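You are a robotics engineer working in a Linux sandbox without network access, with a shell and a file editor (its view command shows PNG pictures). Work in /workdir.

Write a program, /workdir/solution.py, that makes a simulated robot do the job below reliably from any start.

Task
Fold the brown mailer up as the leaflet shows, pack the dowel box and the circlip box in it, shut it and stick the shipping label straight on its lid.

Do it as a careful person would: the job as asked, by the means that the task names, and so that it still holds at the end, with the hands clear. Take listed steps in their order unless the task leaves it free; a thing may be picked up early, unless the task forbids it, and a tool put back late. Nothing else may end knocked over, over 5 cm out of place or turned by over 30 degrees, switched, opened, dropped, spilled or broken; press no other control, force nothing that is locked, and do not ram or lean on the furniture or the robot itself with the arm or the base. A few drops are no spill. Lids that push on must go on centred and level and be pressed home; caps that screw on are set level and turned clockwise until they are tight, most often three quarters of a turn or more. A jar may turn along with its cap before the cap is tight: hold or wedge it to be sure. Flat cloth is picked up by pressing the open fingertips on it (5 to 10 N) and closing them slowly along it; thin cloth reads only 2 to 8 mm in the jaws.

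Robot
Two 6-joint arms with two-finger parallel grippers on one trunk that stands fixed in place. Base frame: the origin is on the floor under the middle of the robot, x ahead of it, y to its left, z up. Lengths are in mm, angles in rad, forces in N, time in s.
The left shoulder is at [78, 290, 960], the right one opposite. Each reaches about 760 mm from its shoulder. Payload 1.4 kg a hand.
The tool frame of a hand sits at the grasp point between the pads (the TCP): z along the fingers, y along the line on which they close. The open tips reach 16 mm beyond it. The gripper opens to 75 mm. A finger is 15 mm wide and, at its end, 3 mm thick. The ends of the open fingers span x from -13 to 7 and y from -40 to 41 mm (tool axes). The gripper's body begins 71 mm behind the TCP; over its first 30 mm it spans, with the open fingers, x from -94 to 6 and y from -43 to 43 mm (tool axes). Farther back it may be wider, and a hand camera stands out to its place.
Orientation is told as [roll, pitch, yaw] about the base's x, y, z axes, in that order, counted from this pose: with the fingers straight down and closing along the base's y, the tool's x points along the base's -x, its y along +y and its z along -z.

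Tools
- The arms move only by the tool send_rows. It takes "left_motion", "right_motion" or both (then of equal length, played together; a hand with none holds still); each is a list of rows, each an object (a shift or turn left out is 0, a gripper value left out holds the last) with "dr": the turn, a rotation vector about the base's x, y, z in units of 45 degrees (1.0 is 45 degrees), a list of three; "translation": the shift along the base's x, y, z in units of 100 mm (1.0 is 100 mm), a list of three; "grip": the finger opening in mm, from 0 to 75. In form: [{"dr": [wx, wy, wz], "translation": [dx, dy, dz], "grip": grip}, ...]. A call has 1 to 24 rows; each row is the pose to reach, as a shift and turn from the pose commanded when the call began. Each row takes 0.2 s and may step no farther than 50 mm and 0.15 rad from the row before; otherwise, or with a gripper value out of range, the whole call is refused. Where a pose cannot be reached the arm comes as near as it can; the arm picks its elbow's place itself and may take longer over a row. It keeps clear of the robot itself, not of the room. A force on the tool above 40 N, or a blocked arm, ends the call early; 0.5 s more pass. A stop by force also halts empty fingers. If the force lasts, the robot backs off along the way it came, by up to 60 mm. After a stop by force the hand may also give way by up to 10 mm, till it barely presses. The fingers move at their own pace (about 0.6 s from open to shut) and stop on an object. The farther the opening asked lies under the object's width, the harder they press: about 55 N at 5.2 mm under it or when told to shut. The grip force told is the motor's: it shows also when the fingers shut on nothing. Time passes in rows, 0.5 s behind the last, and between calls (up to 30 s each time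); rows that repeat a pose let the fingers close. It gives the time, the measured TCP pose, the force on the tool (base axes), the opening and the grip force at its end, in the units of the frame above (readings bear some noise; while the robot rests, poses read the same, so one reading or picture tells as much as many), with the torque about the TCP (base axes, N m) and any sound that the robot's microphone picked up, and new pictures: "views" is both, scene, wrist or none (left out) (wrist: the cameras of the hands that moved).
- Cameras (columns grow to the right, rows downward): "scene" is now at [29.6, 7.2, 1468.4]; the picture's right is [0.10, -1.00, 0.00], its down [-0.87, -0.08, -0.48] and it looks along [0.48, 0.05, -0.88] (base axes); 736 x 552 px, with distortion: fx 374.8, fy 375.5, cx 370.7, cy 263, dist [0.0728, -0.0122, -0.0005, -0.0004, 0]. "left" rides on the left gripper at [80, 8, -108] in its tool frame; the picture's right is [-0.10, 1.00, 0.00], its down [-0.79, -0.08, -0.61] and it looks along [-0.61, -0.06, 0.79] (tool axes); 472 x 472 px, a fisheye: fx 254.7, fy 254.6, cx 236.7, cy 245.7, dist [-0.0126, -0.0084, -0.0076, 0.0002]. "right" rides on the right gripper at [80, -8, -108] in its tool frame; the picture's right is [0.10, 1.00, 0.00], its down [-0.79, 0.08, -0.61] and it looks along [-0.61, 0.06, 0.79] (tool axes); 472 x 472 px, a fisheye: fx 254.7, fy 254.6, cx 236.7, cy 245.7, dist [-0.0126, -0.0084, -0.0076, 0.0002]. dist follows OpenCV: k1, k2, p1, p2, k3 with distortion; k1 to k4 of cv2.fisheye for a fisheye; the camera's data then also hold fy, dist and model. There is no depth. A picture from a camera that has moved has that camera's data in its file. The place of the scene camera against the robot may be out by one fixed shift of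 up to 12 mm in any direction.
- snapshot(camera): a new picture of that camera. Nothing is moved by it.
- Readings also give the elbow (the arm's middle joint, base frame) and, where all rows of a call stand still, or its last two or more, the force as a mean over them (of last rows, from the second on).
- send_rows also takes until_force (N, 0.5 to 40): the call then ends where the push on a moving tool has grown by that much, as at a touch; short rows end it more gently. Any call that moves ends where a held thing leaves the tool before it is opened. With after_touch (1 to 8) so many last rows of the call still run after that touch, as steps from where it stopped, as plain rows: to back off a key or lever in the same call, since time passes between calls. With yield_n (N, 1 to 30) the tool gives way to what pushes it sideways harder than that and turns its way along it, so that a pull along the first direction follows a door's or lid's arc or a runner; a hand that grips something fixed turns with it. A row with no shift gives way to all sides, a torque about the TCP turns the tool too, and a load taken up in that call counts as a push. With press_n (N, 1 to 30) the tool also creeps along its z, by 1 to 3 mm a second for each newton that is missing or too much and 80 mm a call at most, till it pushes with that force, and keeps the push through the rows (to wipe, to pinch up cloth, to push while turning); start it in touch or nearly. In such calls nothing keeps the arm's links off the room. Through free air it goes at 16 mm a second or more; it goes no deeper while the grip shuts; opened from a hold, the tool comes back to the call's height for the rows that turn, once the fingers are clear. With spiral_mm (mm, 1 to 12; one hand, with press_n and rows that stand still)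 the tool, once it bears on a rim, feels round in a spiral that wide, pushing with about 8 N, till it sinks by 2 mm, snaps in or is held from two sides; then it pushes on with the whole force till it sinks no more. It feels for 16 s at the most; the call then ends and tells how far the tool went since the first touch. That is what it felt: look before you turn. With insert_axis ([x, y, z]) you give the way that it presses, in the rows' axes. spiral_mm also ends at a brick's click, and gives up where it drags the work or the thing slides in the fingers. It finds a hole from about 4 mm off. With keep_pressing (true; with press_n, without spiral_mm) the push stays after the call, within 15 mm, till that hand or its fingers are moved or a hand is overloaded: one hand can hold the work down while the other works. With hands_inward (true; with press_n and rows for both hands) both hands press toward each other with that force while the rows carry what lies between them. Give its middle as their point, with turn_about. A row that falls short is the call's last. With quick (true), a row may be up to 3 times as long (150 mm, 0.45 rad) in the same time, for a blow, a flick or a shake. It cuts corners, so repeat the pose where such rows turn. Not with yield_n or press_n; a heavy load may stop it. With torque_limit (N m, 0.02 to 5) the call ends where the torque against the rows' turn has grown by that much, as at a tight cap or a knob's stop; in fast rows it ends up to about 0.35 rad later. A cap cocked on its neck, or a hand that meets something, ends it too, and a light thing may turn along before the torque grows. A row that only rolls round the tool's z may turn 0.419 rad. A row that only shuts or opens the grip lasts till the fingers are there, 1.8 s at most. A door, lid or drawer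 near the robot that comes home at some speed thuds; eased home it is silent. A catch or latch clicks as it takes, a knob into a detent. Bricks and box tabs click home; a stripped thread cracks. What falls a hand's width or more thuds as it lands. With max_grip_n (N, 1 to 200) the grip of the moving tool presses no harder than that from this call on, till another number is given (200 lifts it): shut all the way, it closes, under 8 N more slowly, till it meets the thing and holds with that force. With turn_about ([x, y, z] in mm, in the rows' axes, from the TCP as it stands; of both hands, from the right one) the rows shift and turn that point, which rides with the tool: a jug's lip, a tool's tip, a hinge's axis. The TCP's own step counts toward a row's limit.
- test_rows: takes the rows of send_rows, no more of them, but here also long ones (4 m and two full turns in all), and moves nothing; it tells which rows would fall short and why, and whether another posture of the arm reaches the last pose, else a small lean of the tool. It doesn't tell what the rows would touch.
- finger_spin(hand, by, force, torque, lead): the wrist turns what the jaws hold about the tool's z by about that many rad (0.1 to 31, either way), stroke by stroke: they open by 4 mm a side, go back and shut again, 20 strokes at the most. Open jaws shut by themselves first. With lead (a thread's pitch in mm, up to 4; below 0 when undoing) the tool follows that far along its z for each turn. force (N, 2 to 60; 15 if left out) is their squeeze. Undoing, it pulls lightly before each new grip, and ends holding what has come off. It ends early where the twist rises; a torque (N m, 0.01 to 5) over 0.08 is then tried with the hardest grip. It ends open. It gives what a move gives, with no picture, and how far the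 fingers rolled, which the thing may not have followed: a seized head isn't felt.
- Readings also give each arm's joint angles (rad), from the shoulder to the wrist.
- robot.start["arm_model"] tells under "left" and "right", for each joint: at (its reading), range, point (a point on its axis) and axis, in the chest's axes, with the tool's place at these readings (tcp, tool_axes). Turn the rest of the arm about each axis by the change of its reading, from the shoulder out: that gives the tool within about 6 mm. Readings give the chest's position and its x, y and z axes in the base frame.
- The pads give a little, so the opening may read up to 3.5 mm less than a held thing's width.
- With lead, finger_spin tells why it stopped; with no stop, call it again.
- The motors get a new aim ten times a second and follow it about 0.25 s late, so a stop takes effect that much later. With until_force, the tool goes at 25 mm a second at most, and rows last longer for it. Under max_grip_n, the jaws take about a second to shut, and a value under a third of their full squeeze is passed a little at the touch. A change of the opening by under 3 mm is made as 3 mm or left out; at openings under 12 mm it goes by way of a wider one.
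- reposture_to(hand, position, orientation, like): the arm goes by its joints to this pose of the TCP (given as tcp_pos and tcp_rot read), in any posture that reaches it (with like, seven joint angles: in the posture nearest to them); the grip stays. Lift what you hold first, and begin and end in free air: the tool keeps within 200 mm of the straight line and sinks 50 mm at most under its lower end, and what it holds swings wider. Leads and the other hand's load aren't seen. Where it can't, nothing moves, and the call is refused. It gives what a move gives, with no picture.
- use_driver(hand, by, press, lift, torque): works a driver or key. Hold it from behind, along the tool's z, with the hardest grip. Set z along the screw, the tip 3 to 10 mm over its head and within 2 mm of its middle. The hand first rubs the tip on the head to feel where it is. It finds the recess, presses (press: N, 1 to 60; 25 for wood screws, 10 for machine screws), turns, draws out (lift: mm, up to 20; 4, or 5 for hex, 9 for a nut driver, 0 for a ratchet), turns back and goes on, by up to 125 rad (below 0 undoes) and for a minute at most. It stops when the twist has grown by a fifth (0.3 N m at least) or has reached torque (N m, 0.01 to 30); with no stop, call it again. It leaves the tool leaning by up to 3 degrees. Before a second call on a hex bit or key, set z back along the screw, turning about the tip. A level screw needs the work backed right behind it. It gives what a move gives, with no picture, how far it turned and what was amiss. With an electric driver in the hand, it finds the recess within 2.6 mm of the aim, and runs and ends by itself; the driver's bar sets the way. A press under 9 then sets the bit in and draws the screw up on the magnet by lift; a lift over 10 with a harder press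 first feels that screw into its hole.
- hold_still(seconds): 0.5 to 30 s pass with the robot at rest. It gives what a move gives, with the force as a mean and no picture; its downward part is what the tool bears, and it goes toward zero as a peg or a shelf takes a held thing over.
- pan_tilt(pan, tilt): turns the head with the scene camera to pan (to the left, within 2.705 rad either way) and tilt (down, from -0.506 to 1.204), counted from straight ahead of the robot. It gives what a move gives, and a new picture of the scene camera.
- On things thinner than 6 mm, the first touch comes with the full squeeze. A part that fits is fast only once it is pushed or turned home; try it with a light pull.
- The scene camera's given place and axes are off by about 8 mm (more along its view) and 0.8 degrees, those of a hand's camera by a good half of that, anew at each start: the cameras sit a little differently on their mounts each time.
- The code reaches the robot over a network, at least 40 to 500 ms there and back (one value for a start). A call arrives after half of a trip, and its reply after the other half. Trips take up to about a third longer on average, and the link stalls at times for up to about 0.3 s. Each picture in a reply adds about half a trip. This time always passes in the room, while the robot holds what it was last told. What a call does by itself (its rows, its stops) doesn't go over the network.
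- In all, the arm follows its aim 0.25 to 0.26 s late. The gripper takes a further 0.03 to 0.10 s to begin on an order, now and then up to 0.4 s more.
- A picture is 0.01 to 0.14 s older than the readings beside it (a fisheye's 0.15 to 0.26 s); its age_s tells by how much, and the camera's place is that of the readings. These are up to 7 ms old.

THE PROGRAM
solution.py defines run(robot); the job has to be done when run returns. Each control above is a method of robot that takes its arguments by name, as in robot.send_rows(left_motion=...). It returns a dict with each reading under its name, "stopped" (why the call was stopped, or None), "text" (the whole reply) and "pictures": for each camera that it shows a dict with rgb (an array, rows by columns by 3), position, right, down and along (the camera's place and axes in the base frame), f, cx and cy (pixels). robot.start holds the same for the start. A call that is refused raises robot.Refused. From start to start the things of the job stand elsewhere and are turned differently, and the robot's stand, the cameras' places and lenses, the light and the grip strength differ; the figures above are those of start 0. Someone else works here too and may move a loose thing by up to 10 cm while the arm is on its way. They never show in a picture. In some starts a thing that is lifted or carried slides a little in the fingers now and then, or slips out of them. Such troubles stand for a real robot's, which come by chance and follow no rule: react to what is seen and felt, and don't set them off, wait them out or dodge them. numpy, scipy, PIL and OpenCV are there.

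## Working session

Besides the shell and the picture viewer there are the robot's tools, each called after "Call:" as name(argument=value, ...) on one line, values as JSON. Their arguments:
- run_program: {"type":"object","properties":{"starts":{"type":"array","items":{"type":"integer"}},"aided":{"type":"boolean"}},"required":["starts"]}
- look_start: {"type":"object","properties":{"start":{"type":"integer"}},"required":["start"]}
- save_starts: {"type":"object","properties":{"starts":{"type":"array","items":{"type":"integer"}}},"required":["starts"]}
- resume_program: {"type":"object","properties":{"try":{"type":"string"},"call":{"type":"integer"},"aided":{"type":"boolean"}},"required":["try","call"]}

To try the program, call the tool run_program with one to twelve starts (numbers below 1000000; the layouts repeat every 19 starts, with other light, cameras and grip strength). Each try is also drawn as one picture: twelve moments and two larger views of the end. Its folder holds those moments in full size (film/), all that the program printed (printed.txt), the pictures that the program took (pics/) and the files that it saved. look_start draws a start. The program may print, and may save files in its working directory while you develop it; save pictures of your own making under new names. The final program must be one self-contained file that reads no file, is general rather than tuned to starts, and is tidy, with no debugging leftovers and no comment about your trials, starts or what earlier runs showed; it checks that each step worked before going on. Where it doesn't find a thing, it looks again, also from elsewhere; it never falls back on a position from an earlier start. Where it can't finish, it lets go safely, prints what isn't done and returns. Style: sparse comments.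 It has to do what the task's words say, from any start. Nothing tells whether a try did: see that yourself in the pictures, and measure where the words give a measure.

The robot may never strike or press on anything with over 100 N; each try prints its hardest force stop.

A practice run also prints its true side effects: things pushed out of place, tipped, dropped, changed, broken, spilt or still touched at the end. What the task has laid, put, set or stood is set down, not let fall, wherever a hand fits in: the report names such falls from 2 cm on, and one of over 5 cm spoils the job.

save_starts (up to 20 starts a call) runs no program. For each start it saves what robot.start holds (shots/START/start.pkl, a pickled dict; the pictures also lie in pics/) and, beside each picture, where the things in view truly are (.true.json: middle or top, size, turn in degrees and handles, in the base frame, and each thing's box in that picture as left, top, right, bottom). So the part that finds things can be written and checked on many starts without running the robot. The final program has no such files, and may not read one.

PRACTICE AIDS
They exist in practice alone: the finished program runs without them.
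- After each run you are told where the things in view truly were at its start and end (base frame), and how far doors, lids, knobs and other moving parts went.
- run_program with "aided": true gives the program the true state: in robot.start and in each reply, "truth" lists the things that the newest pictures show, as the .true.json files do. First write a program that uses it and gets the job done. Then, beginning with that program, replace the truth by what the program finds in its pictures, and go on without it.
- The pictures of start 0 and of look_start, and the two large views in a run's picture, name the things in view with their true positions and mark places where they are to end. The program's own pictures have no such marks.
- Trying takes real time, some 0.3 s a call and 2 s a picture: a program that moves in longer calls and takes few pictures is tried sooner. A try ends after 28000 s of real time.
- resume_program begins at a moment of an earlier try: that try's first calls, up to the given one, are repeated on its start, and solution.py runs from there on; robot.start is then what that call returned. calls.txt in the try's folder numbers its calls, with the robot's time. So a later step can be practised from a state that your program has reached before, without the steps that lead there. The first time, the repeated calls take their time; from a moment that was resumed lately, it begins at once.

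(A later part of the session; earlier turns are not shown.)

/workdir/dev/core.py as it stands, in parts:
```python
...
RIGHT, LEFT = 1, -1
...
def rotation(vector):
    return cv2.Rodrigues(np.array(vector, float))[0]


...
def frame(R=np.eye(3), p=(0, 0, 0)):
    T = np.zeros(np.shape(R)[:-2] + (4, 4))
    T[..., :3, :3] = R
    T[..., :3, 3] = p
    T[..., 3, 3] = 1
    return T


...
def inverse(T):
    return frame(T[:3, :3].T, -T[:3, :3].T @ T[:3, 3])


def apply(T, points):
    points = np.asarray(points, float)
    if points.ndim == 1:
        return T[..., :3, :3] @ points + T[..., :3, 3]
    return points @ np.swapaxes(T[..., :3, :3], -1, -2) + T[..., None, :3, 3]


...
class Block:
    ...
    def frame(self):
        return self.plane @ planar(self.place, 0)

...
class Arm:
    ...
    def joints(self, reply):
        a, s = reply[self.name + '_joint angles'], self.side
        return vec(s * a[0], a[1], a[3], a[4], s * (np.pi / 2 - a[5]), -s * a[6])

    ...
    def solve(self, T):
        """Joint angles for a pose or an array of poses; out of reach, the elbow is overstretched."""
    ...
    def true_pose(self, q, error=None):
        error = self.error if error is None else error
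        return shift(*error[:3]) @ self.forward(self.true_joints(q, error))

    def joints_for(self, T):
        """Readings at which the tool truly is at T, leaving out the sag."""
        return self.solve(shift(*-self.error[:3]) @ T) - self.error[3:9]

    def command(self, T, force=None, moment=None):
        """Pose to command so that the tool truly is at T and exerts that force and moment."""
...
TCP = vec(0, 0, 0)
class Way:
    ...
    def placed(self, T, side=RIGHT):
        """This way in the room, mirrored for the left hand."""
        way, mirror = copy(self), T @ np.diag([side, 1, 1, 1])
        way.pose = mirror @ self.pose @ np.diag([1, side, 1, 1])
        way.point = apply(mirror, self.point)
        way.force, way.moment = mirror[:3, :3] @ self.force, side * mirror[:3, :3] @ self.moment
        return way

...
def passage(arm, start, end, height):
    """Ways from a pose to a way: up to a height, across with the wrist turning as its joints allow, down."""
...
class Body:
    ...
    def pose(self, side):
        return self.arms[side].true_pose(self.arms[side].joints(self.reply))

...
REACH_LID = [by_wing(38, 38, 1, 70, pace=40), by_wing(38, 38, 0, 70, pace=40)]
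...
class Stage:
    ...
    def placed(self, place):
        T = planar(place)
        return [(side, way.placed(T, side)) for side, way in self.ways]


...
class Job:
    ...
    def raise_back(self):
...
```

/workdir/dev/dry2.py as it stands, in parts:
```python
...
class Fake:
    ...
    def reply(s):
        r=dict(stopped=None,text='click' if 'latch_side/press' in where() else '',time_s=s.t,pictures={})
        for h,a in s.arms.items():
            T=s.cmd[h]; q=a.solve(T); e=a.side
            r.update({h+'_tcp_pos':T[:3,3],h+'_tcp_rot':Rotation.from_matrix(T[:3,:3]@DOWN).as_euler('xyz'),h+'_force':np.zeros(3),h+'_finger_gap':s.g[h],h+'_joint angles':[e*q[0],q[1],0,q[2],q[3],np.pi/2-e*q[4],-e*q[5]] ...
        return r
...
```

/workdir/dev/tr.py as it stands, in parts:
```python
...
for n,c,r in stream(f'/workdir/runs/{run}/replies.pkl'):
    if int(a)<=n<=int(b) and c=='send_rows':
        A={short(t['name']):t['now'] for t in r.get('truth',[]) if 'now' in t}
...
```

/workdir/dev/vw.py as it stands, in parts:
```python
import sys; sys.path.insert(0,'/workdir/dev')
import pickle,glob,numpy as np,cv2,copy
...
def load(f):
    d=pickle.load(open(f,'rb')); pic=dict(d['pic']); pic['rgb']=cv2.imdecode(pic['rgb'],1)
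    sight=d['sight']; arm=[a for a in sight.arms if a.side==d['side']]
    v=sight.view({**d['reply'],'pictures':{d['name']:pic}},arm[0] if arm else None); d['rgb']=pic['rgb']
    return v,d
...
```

```bash
cd /workdir; sed -n '/== 3/,$p' runs/087_start16/log.txt | cut -c1-200 | tail -22; for k in 9 11; do echo START $k; sed -n '/== 5/,/== 6/p' runs/087_start$k/log.txt | cut -c1-200 | sed 's/fold_ears\///' ; done
```

```text
66 raise_front L[-230.   40.  150.] lag[ 2. -1. -3.] f[-0.  1. -0.] g0.0 M463,-35,-74 z796 t88 bw=87
67 raise_front R[ 52. -54.  42.] lag[-1.  1.  1.] f[-1. -0.  2.] g2.6 M413,-53,-74 fw=89 bw=42
68   fit card [423. -50. -74.] share 0.93 err 9.9,2.8,0.2 bw=44(42) [1]
70 raise_front/press/press L[-62.  32.   3.] lag[-3.  1. -3.] f[ 1.  0. 11.] g0.0 M413,-53,-74 
71 raise_front/press/press L[-62.  32.   3.] lag[-5.  1. -5.] f[-2. -1. 19.] g0.0 M413,-53,-74 
72 raise_front R[ 52. -16.  20.] lag[ 2.  5. -1.] f[ 0. -3. 18.] g30.2 M415,-54,-73 lfe=-54 fw=155 rfe=-54
74 raise_front R[ 52. -52.  44.] lag[-0.  0.  2.] f[ 1. -1.  0.] g30.2 M415,-54,-73 lfe=-42 fw=95 rfe=-42
75   fit card [425. -51. -72.] share 0.85 err 9.9,3.0,0.5 bw=42(41) [1]
76 raise_front/pinch R[ 52. -57.  42.] lag[-0.  2.  2.] f[-1. -1.  3.] g2.3 M415,-54,-73 fw=89
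77 raise_front/hold_front/hold R[ 52. -55.  42.] lag[ 2. -0.  0.] f[-1. -2. 15.] g2.3 M415,-54,-73 
78 raise_front/hand_over/release L[-62.  32.  31.] lag[-2.  1. -4.] f[-0. -0. -0.] g0.0 M415,-54,-73 
80   fit card [425. -51. -73.] share 0.88 err 9.9,2.6,0.0  [1]
80 == 4 the back wall t=162 real=217
82 raise_back/carry R[ 46. -82.  42.] lag[2. 8. 3.] f[0. 2. 3.] g2.3 M399,-57,-74 
83   fit card [409. -55. -74.] share 0.91 err 10.2,2.4,-0.2  [1]
84 raise_back/carry/hold_front/hold R[ 52. -55.  42.] lag[2. 1. 1.] f[ 0. -2. 14.] g2.3 M401,-58,-75 
86 raise_back/carry R[ 49. -65.  42.] lag[2. 6. 3.] f[0. 2. 3.] g2.3 M398,-58,-75 
87   fit card [408. -56. -75.] share 0.90 err 10.3,2.3,0.2  [1]
88 raise_back/carry/hold_front/hold R[ 52. -55.  42.] lag[ 2. -0.  1.] f[-0. -1. 13.] g2.3 M398,-58,-75 
90 raise_back L[-76. 170.  92.] lag[-46. -36. -54.] f[-6.  4.  2.] g69.9 M405,-73,-82 bw=50 llw=20
91 raise_back/pinch L[-76. 128. 129.] lag[ -9.  -3. -15.] f[-2. -1. -1.] g0.0 M403,-73,-81 z746 t5 fw=96 bw=43 llw=56
91 FAILED the lid could not be gripped
START 9
90 == 5 the ears t=211 real=286
92 carry R[-34. -87.  42.] lag[-2.  5.  4.] f[1. 1. 4.] g2.4 M380,4,-90 z743 t1 
93   fit card [389.   1. -91.] share 0.70 err 9.2,-2.8,-1.1  [1]
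94 carry/hold_front/hold R[ 52. -55.  42.] lag[ 1. -3.  2.] f[-1. -1. 15.] g2.4 M381,4,-91 
96 fold_ear L[-54.  35.  12.] lag[-5.  8.  2.] f[-1. -1.  0.] g0.0 M384,-5,-95 bw=74 lbe=132
98 fold_ear L[-100.    5.   85.] lag[ 1. -0. -5.] f[ 0. -1. -1.] g0.0 M384,-5,-95 bw=67 lbe=75
100   fit card [392.  -7. -95.] share 0.87 err 8.0,-2.1,-0.9 lbe=78(75) bw=67(67) lid=-28(-26) [1]
102 fold_ear L[-54. -35.  12.] lag[-1. -3. -1.] f[-1.  1.  0.] g0.0 M383,-3,-93 lfe=155
104 fold_ear L[-100.   -5.   85.] lag[ 4. -4. -3.] f[ 0. -2. -0.] g0.0 M383,-3,-93 lfe=90
106   fit card [391.  -6. -94.] share 0.93 err 7.8,-2.5,-0.7 lfe=90(90) bw=67(67) lid=-28(-26) [1]
108 take_front L[-52. -55.  42.] lag[1. 1. 4.] f[-0. -1.  0.] g34.0 M383,-3,-93 
109 take_front/pinch L[-52. -55.  42.] lag[1. 1. 4.] f[-1. -1.  3.] g2.4 M383,-3,-93 
110 take_front/hold_front/hold L[-52. -55.  42.] lag[-1.  1.  3.] f[-2. -1. 16.] g2.4 M383,-3,-93 
111 take_front/hand_over/release R[ 52. -54.  87.] lag[ 0. -3. -2.] f[ 1.  0. -1.] g28.4 M384,-2,-92 
113   fit card [392.  -5. -93.] share 0.88 err 8.1,-3.4,-0.6  [1]
115 fold_ear R[54. 35. 12.] lag[5. 5. 2.] f[ 2. -2.  0.] g0.0 M385,-2,-92 rbe=149 bw=73
117 fold_ear R[100.   5.  85.] lag[-2. -2. -2.] f[ 1. -0. -1.] g0.0 M385,-2,-92 rbe=86
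119   fit card [393.  -5. -92.] share 0.93 err 7.8,-2.7,-0.2 rbe=86(86) bw=73(73) lid=-30(-26) [1]
121 fold_ear R[ 54. -35.  12.] lag[-0. -8. -2.] f[0. 1. 1.] g0.0 M385,-2,-92 
123 fold_ear R[100.  -5.  85.] lag[-3. -3. -4.] f[-0. -0. -1.] g0.0 M385,-2,-92 
125   fit card [393.  -5. -92.] share 0.95 err 8.1,-2.9,-0.1 rfe=90(-42) bw=73(73) lid=-30(-26) [1]
125 == 6 one side t=296 real=443
START 11
96 == 5 the ears t=202 real=283
98 carry L[ 31. -73.  42.] lag[2. 5. 3.] f[-1.  1.  3.] g2.4 M385,-3,-90 z743 t1 
99   fit card [388.   0. -89.] share 0.71 err 3.4,3.2,1.0  [1]
100 carry/hold_front/hold L[-52. -55.  42.] lag[-0. -2.  0.] f[ 1. -0. 14.] g2.4 M386,-2,-89 
102 fold_ear R[54. 35. 12.] lag[ 7.  4. -0.] f[ 1. -1.  1.] g0.0 M386,8,-86 bw=76 rbe=126
104 fold_ear R[100.   5.  85.] lag[-0. -3. -4.] f[ 0.  1. -1.] g0.0 M386,8,-86 bw=69 rbe=72
106   fit card [389.   9. -86.] share 0.90 err 3.3,1.2,0.4 rbe=73(72) bw=68(69) lid=-29(-29) [1]
108 fold_ear R[ 54. -35.  12.] lag[ 1. -4. -2.] f[1. 1. 0.] g0.0 M386,8,-87 rfe=155
110 fold_ear R[100.  -5.  85.] lag[-0. -3. -3.] f[-0. -0. -1.] g0.0 M386,7,-87 rfe=89
112   fit card [389.   9. -86.] share 0.95 err 3.1,1.6,1.0 rfe=90(89) bw=68(69) lid=-29(-29) [1]
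114 take_front R[ 52. -55.  42.] lag[-0.  1.  2.] f[1. 0. 1.] g33.9 M386,7,-87 
115 take_front/pinch R[ 52. -55.  42.] lag[1. 1. 2.] f[ 2. -1.  3.] g2.4 M386,7,-87 
116 take_front/hold_front/hold R[ 52. -55.  42.] lag[2. 0. 0.] f[ 0. -1. 15.] g2.4 M386,7,-87 
117 take_front/hand_over/release L[-52. -54.  87.] lag[-1. -2. -3.] f[ 0.  1. -1.] g28.5 M387,7,-87 
119   fit card [390.   8. -87.] share 0.90 err 3.0,1.4,0.1  [1]
121 fold_ear L[-54.  35.  12.] lag[-3.  4.  2.] f[-1. -1.  0.] g0.0 M389,5,-88 lbe=148 bw=73
123 fold_ear L[-100.    5.   85.] lag[-0. -4. -5.] f[ 1. -2. -1.] g0.0 M389,6,-88 lbe=85
125   fit card [392.   7. -88.] share 0.91 err 2.7,0.9,0.2 lbe=88(85) bw=71(70) lid=-30(-29) [1]
127 fold_ear L[-54. -35.  12.] lag[ 1. -9. -1.] f[-0.  0.  0.] g0.0 M389,5,-89 lfe=-35 bw=70
129 fold_ear L[-100.   -5.   85.] lag[-0. -4. -3.] f[-1. -1. -0.] g0.0 M389,5,-89 
131   fit card [392.   7. -88.] share 0.93 err 3.1,2.0,1.1 lfe=90(-35) bw=71(70) lid=-30(-29) [1]
131 == 6 one side t=280 real=443
```

```bash
cd /workdir; cat > /tmp/a.py <<'EOF'
import sys; sys.path.insert(0,'/workdir/dev')
from vw import *
def stream(f):
    with open(f,'rb') as h:
        while True:
            try: yield pickle.load(h)
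            except EOFError: return
v,d=load('/workdir/runs/087_start16/v087s.pkl'); T=inverse(d['mailer'].frame)
for n,c,r in stream('/workdir/runs/087_start16/replies.pkl'):
    if 86<=n<=91 and c=='send_rows':
        arm=[a for a in d['sight'].arms if a.side==LEFT][0]; q=arm.joints(r)
        print(n,r['time_s'],apply(T@arm.true_pose(q),TCP),np.degrees(q),r['left_force'],r['text'][-200:].replace('\n','|') if n>88 else '')
for w in REACH_LID: 
    w=w.placed(d['mailer'].frame,LEFT); print(np.degrees(arm.joints_for(w.pose)),w.point)
EOF
python /tmp/a.py; ls runs/087_start16/*.pkl | tail -5; python dev/vw.py /tmp/o.png 1.6 087_start16/v092s:150,50,550,400 087_start16/v094l
```

```text
86 172.5 [-190.9    5.7  156.9] [-27.6   2.8 122.6  31.4 -11.6 -17.4] [1.2, 0.1, -0.2] 
88 174.7 [-190.9    5.7  156.9] [-27.6   2.8 122.6  31.4 -11.6 -17.4] [0.7, -0.5, -0.1] 
89 177.2 [-152.1  175.6   38.6] [ -4.6  87.   17.7  89.7 -57.8 -56.1] [0.0, 0.2, -0.2] t joints allow a turn about the tool's z of: [3.665, -0.524]|chest position: [0.0, 0.1, 960.0]|chest axes: [[1.0, 0.0, 0.0002], [0.0, 1.0, -0.0001], [-0.0002, 0.0001, 1.0]]|head pan, tilt: [0.0, 1.08]
90 178.4 [-111.3  148.3   38.4] [-10.3  85.8  20.2  84.7 -56.4 -42.4] [2.1, 6.5, 2.2]  joints allow a turn about the tool's z of: [3.665, -0.524]|chest position: [-0.1, 0.1, 960.0]|chest axes: [[1.0, 0.0, 0.0002], [0.0, 1.0, -0.0002], [-0.0002, 0.0002, 1.0]]|head pan, tilt: [0.0, 1.08]
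91 182.5 [-75.3 137.4 113.5] [-14.5  61.5  50.2  63.2 -56.3 -38.4] [-1.5, 1.3, -1.3] joints allow a turn about the tool's z of: [3.665, -0.524]|chest position: [-0.1, -0.0, 960.0]|chest axes: [[1.0, 0.0, 0.0002], [0.0, 1.0, -0.0001], [-0.0002, 0.0001, 1.0]]|head pan, tilt: [0.0, 1.08]
[ -3.9  67.3  43.1  76.1 -57.9 -54.1] [527.4 148.2 843.1]
[-12.3  70.   40.4  63.6 -57.3 -39.1] [536.9  69.4 832. ]
runs/087_start16/v083s.pkl
runs/087_start16/v087s.pkl
runs/087_start16/v092s.pkl
runs/087_start16/v093r.pkl
runs/087_start16/v094l.pkl
```

View /tmp/o.png

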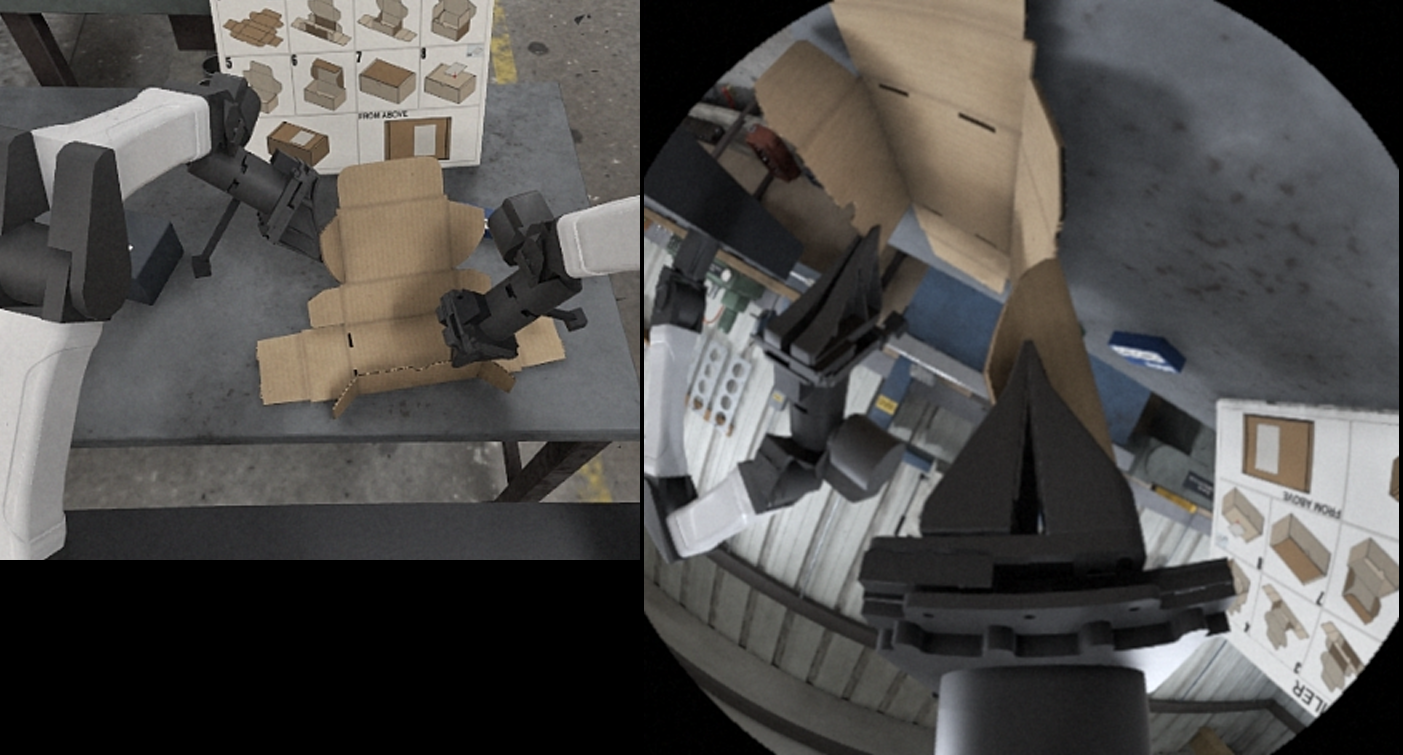

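```bash
cd /workdir; cat >> /tmp/a.py <<'EOF'
for n,c,r in stream('/workdir/runs/087_start16/replies.pkl'):
    if n==89: print(r['text']); r89=r
    if n==88: r88=r
print(np.degrees(arm.error[3:9]),arm.error[:3])
start=arm.true_pose(arm.joints(r88)); end=REACH_LID[0].placed(d['mailer'].frame,LEFT)
for w in passage(arm,start,end,TABLE+120):
    C=arm.command(w.pose); print(w.pose[:3,3],np.degrees(arm.joints_for(w.pose)),C[:3,3],np.degrees(arm.solve(C)),np.degrees(arm.sag(arm.joints_for(w.pose))))
EOF
python /tmp/a.py | tail -32; sed -n 89p runs/087_start16/calls.txt | cut -c1-600
```

```text
91 182.5 [-75.3 137.4 113.5] [-14.5  61.5  50.2  63.2 -56.3 -38.4] [-1.5, 1.3, -1.3] joints allow a turn about the tool's z of: [3.665, -0.524]|chest position: [-0.1, -0.0, 960.0]|chest axes: [[1.0, 0.0, 0.0002], [0.0, 1.0, -0.0001], [-0.0002, 0.0001, 1.0]]|head pan, tilt: [0.0, 1.08]
[ -3.9  67.3  43.1  76.1 -57.9 -54.1] [527.4 148.2 843.1]
[-12.3  70.   40.4  63.6 -57.3 -39.1] [536.9  69.4 832. ]
time_s: 177.2
left_tcp_pos: [513.0, 142.2, 788.3]
left_tcp_rot: [-0.908, -0.572, -0.635]
left_force: [0.0, 0.2, -0.2]
left_moment: [0.0, 0.05, 0.04]
left_finger_gap: 69.9
left_grip_force: 0.0
left_joint angles: [0.08, 1.518, 0.0, 0.309, 1.566, 0.562, -0.979]
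left_elbow: [343.0, 276.9, 974.1]
right_tcp_pos: [360.3, -128.0, 798.0]
right_tcp_rot: [-0.022, -0.635, 1.873]
right_force: [-1.2, -0.2, 13.6]
right_moment: [-0.11, -0.01, 0.13]
right_finger_gap: 2.3
right_grip_force: 51.0
right_joint angles: [0.337, 0.466, 0.0, 2.053, 0.569, 0.937, -1.51]
right_elbow: [190.9, -254.2, 1196.1]
left joints allow a turn about the tool's z of: [1.047, 0.0]
right joints allow a turn about the tool's z of: [3.665, -0.524]
chest position: [0.0, 0.1, 960.0]
chest axes: [[1.0, 0.0, 0.0002], [0.0, 1.0, -0.0001], [-0.0002, 0.0001, 1.0]]
head pan, tilt: [0.0, 1.08]
[-0.2 -0.7  0.  -3.5  1.7 -1.6] [-3.7 -0.4  0. ]
[346.1 130.7 896.9] [-27.6   3.1 123.   31.7 -11.6 -17.4] [336.6 132.  893.8] [-27.6   2.8 122.6  31.4 -11.6 -17.4] [ 0.   0.3  0.4  0.3  0.  -0. ]
[392.3 134.2 891.9] [-19.6  17.4 106.6  41.8 -23.8 -28.7] [382.1 134.3 891.6] [-19.6  17.  106.3  41.6 -23.9 -28.7] [ 0.   0.4  0.4  0.2  0.1 -0. ]
[438.1 138.4 886.3] [-13.3  32.1  88.   53.7 -35.2 -38.7] [427.9 137.4 889.1] [-13.3  31.6  87.6  53.6 -35.3 -38.7] [ 0.   0.5  0.4  0.1  0.1 -0. ]
[483.2 143.1 880.2] [ -8.1  47.7  66.4  66.8 -46.4 -47.4] [473.9 141.4 886. ] [ -8.1  47.2  66.1  66.9 -46.6 -47.3] [ 0.   0.5  0.4 -0.   0.2 -0. ]
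[527.4 148.2 873.6] [ -3.9  66.5  37.6  82.3 -57.9 -54.1] [519.5 146.3 881.7] [ -3.9  65.9  37.2  82.4 -58.1 -54.1] [ 0.   0.6  0.4 -0.1  0.2 -0. ]
[527.4 148.2 843.1] [ -3.9  67.3  43.1  76.1 -57.9 -54.1] [519.7 146.3 851.2] [ -3.9  66.6  42.7  76.2 -58.1 -54.1] [ 0.   0.6  0.4 -0.1  0.2 -0. ]
89 177.2 s send_rows
```

```bash
cd /workdir; cat > /tmp/a.py <<'EOF'
import sys; sys.path.insert(0,'/workdir/dev')
from vw import *
def stream(f):
    with open(f,'rb') as h:
        while True:
            try: yield pickle.load(h)
            except EOFError: return
st=pickle.load(open('/workdir/runs/087_start16/state04.pkl','rb')); job=st['job']
rep=[x for x in stream('/workdir/runs/087_start16/replies.pkl') if x[0]>st['n']]
class P:
    def __getattr__(s,name):
        def f(**k):
            n,c,r=rep.pop(0); 
            if 'left_motion' in k:
                print(n,'aim',job.body.aims[LEFT][:3,3],'read before',job.body.reply['left_tcp_pos'],'after',r['left_tcp_pos'])
                if n==89:
                    for row in k['left_motion']:
                        T=job.body.aims[LEFT]; T=frame(rotation(np.array(row['dr'])*np.pi/4)@T[:3,:3],T[:3,3]+100*np.array(row['translation'])); print(T[:3,3],np.degrees(job.body.arms[LEFT].solve(T)))
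            return {**r,'pictures':{c:{**p,'rgb':cv2.imdecode(p['rgb'],1)} for c,p in r['pictures'].items()}}
        return f
job.body.robot=P()
try: job.raise_back()
except Unfinished as e: print(e)
EOF
python /tmp/a.py; grep -n '!!' runs/087_start*/log.txt | cut -c1-220
```

```text
81 aim [346.4 134.  894.3] read before [348.9, 130.7, 894.2] after [348.8, 132.1, 893.7]
85 aim [347.8 134.2 894.3] read before [348.7, 132.2, 893.7] after [337.0, 132.3, 893.9]
89 aim [336.1 132.6 894.3] read before [336.8, 132.4, 893.7] after [513.0, 142.2, 788.3]
[336.6 132.  893.8] [-27.6   2.8 122.6  31.4 -11.6 -17.4]
[369.8 132.3 892.4] [-22.1  13.1 110.8  38.6 -19.9 -25.6]
[403.3 132.9 891. ] [-17.5  23.6  97.7  46.9 -27.7 -33. ]
[436.8 134.  889.4] [-13.6  34.5  83.   56.4 -35.2 -39.9]
[470.5 135.5 887.5] [-10.2  46.2  66.   66.9 -42.7 -46.1]
[504.  137.3 885.1] [ -7.2  60.4  43.6  79.8 -50.3 -51.7]
[511.9 139.2 841.7] [ -5.8  68.9  39.   79.6 -54.2 -53.8]
[519.7 141.  798.2] [ -4.6  83.9  21.2  86.8 -58.  -56.3]
[517.3 141.2 791.5] [ -4.6  84.8  21.2  86.8 -58.  -56.3]
90 aim [517.3 141.2 791.5] read before [513.0, 142.2, 788.3] after [498.5, 96.2, 788.0]
91 aim [486.9  75.4 778.7] read before [498.5, 96.2, 788.0] after [498.2, 59.6, 860.3]
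the lid could not be gripped
runs/087_start0/log.txt:116:183 !! stopped in row 13 (right hand): the force on the tool passed its limit at 41 N (the readings are from after the stop); the commanded pose is now the measured one
runs/087_start11/log.txt:97:157 !! stopped in row 4 (right hand): the held thing left the tool; the commanded pose is now the measured one
runs/087_start13/log.txt:105:175 !! stopped in row 8 (right hand): the force on the tool passed its limit at 40 N (the readings are from after the stop); the commanded pose is now the measured one
runs/087_start2/log.txt:97:158 !! stopped in row 10 (left hand): the held thing left the tool; the commanded pose is now the measured one
```

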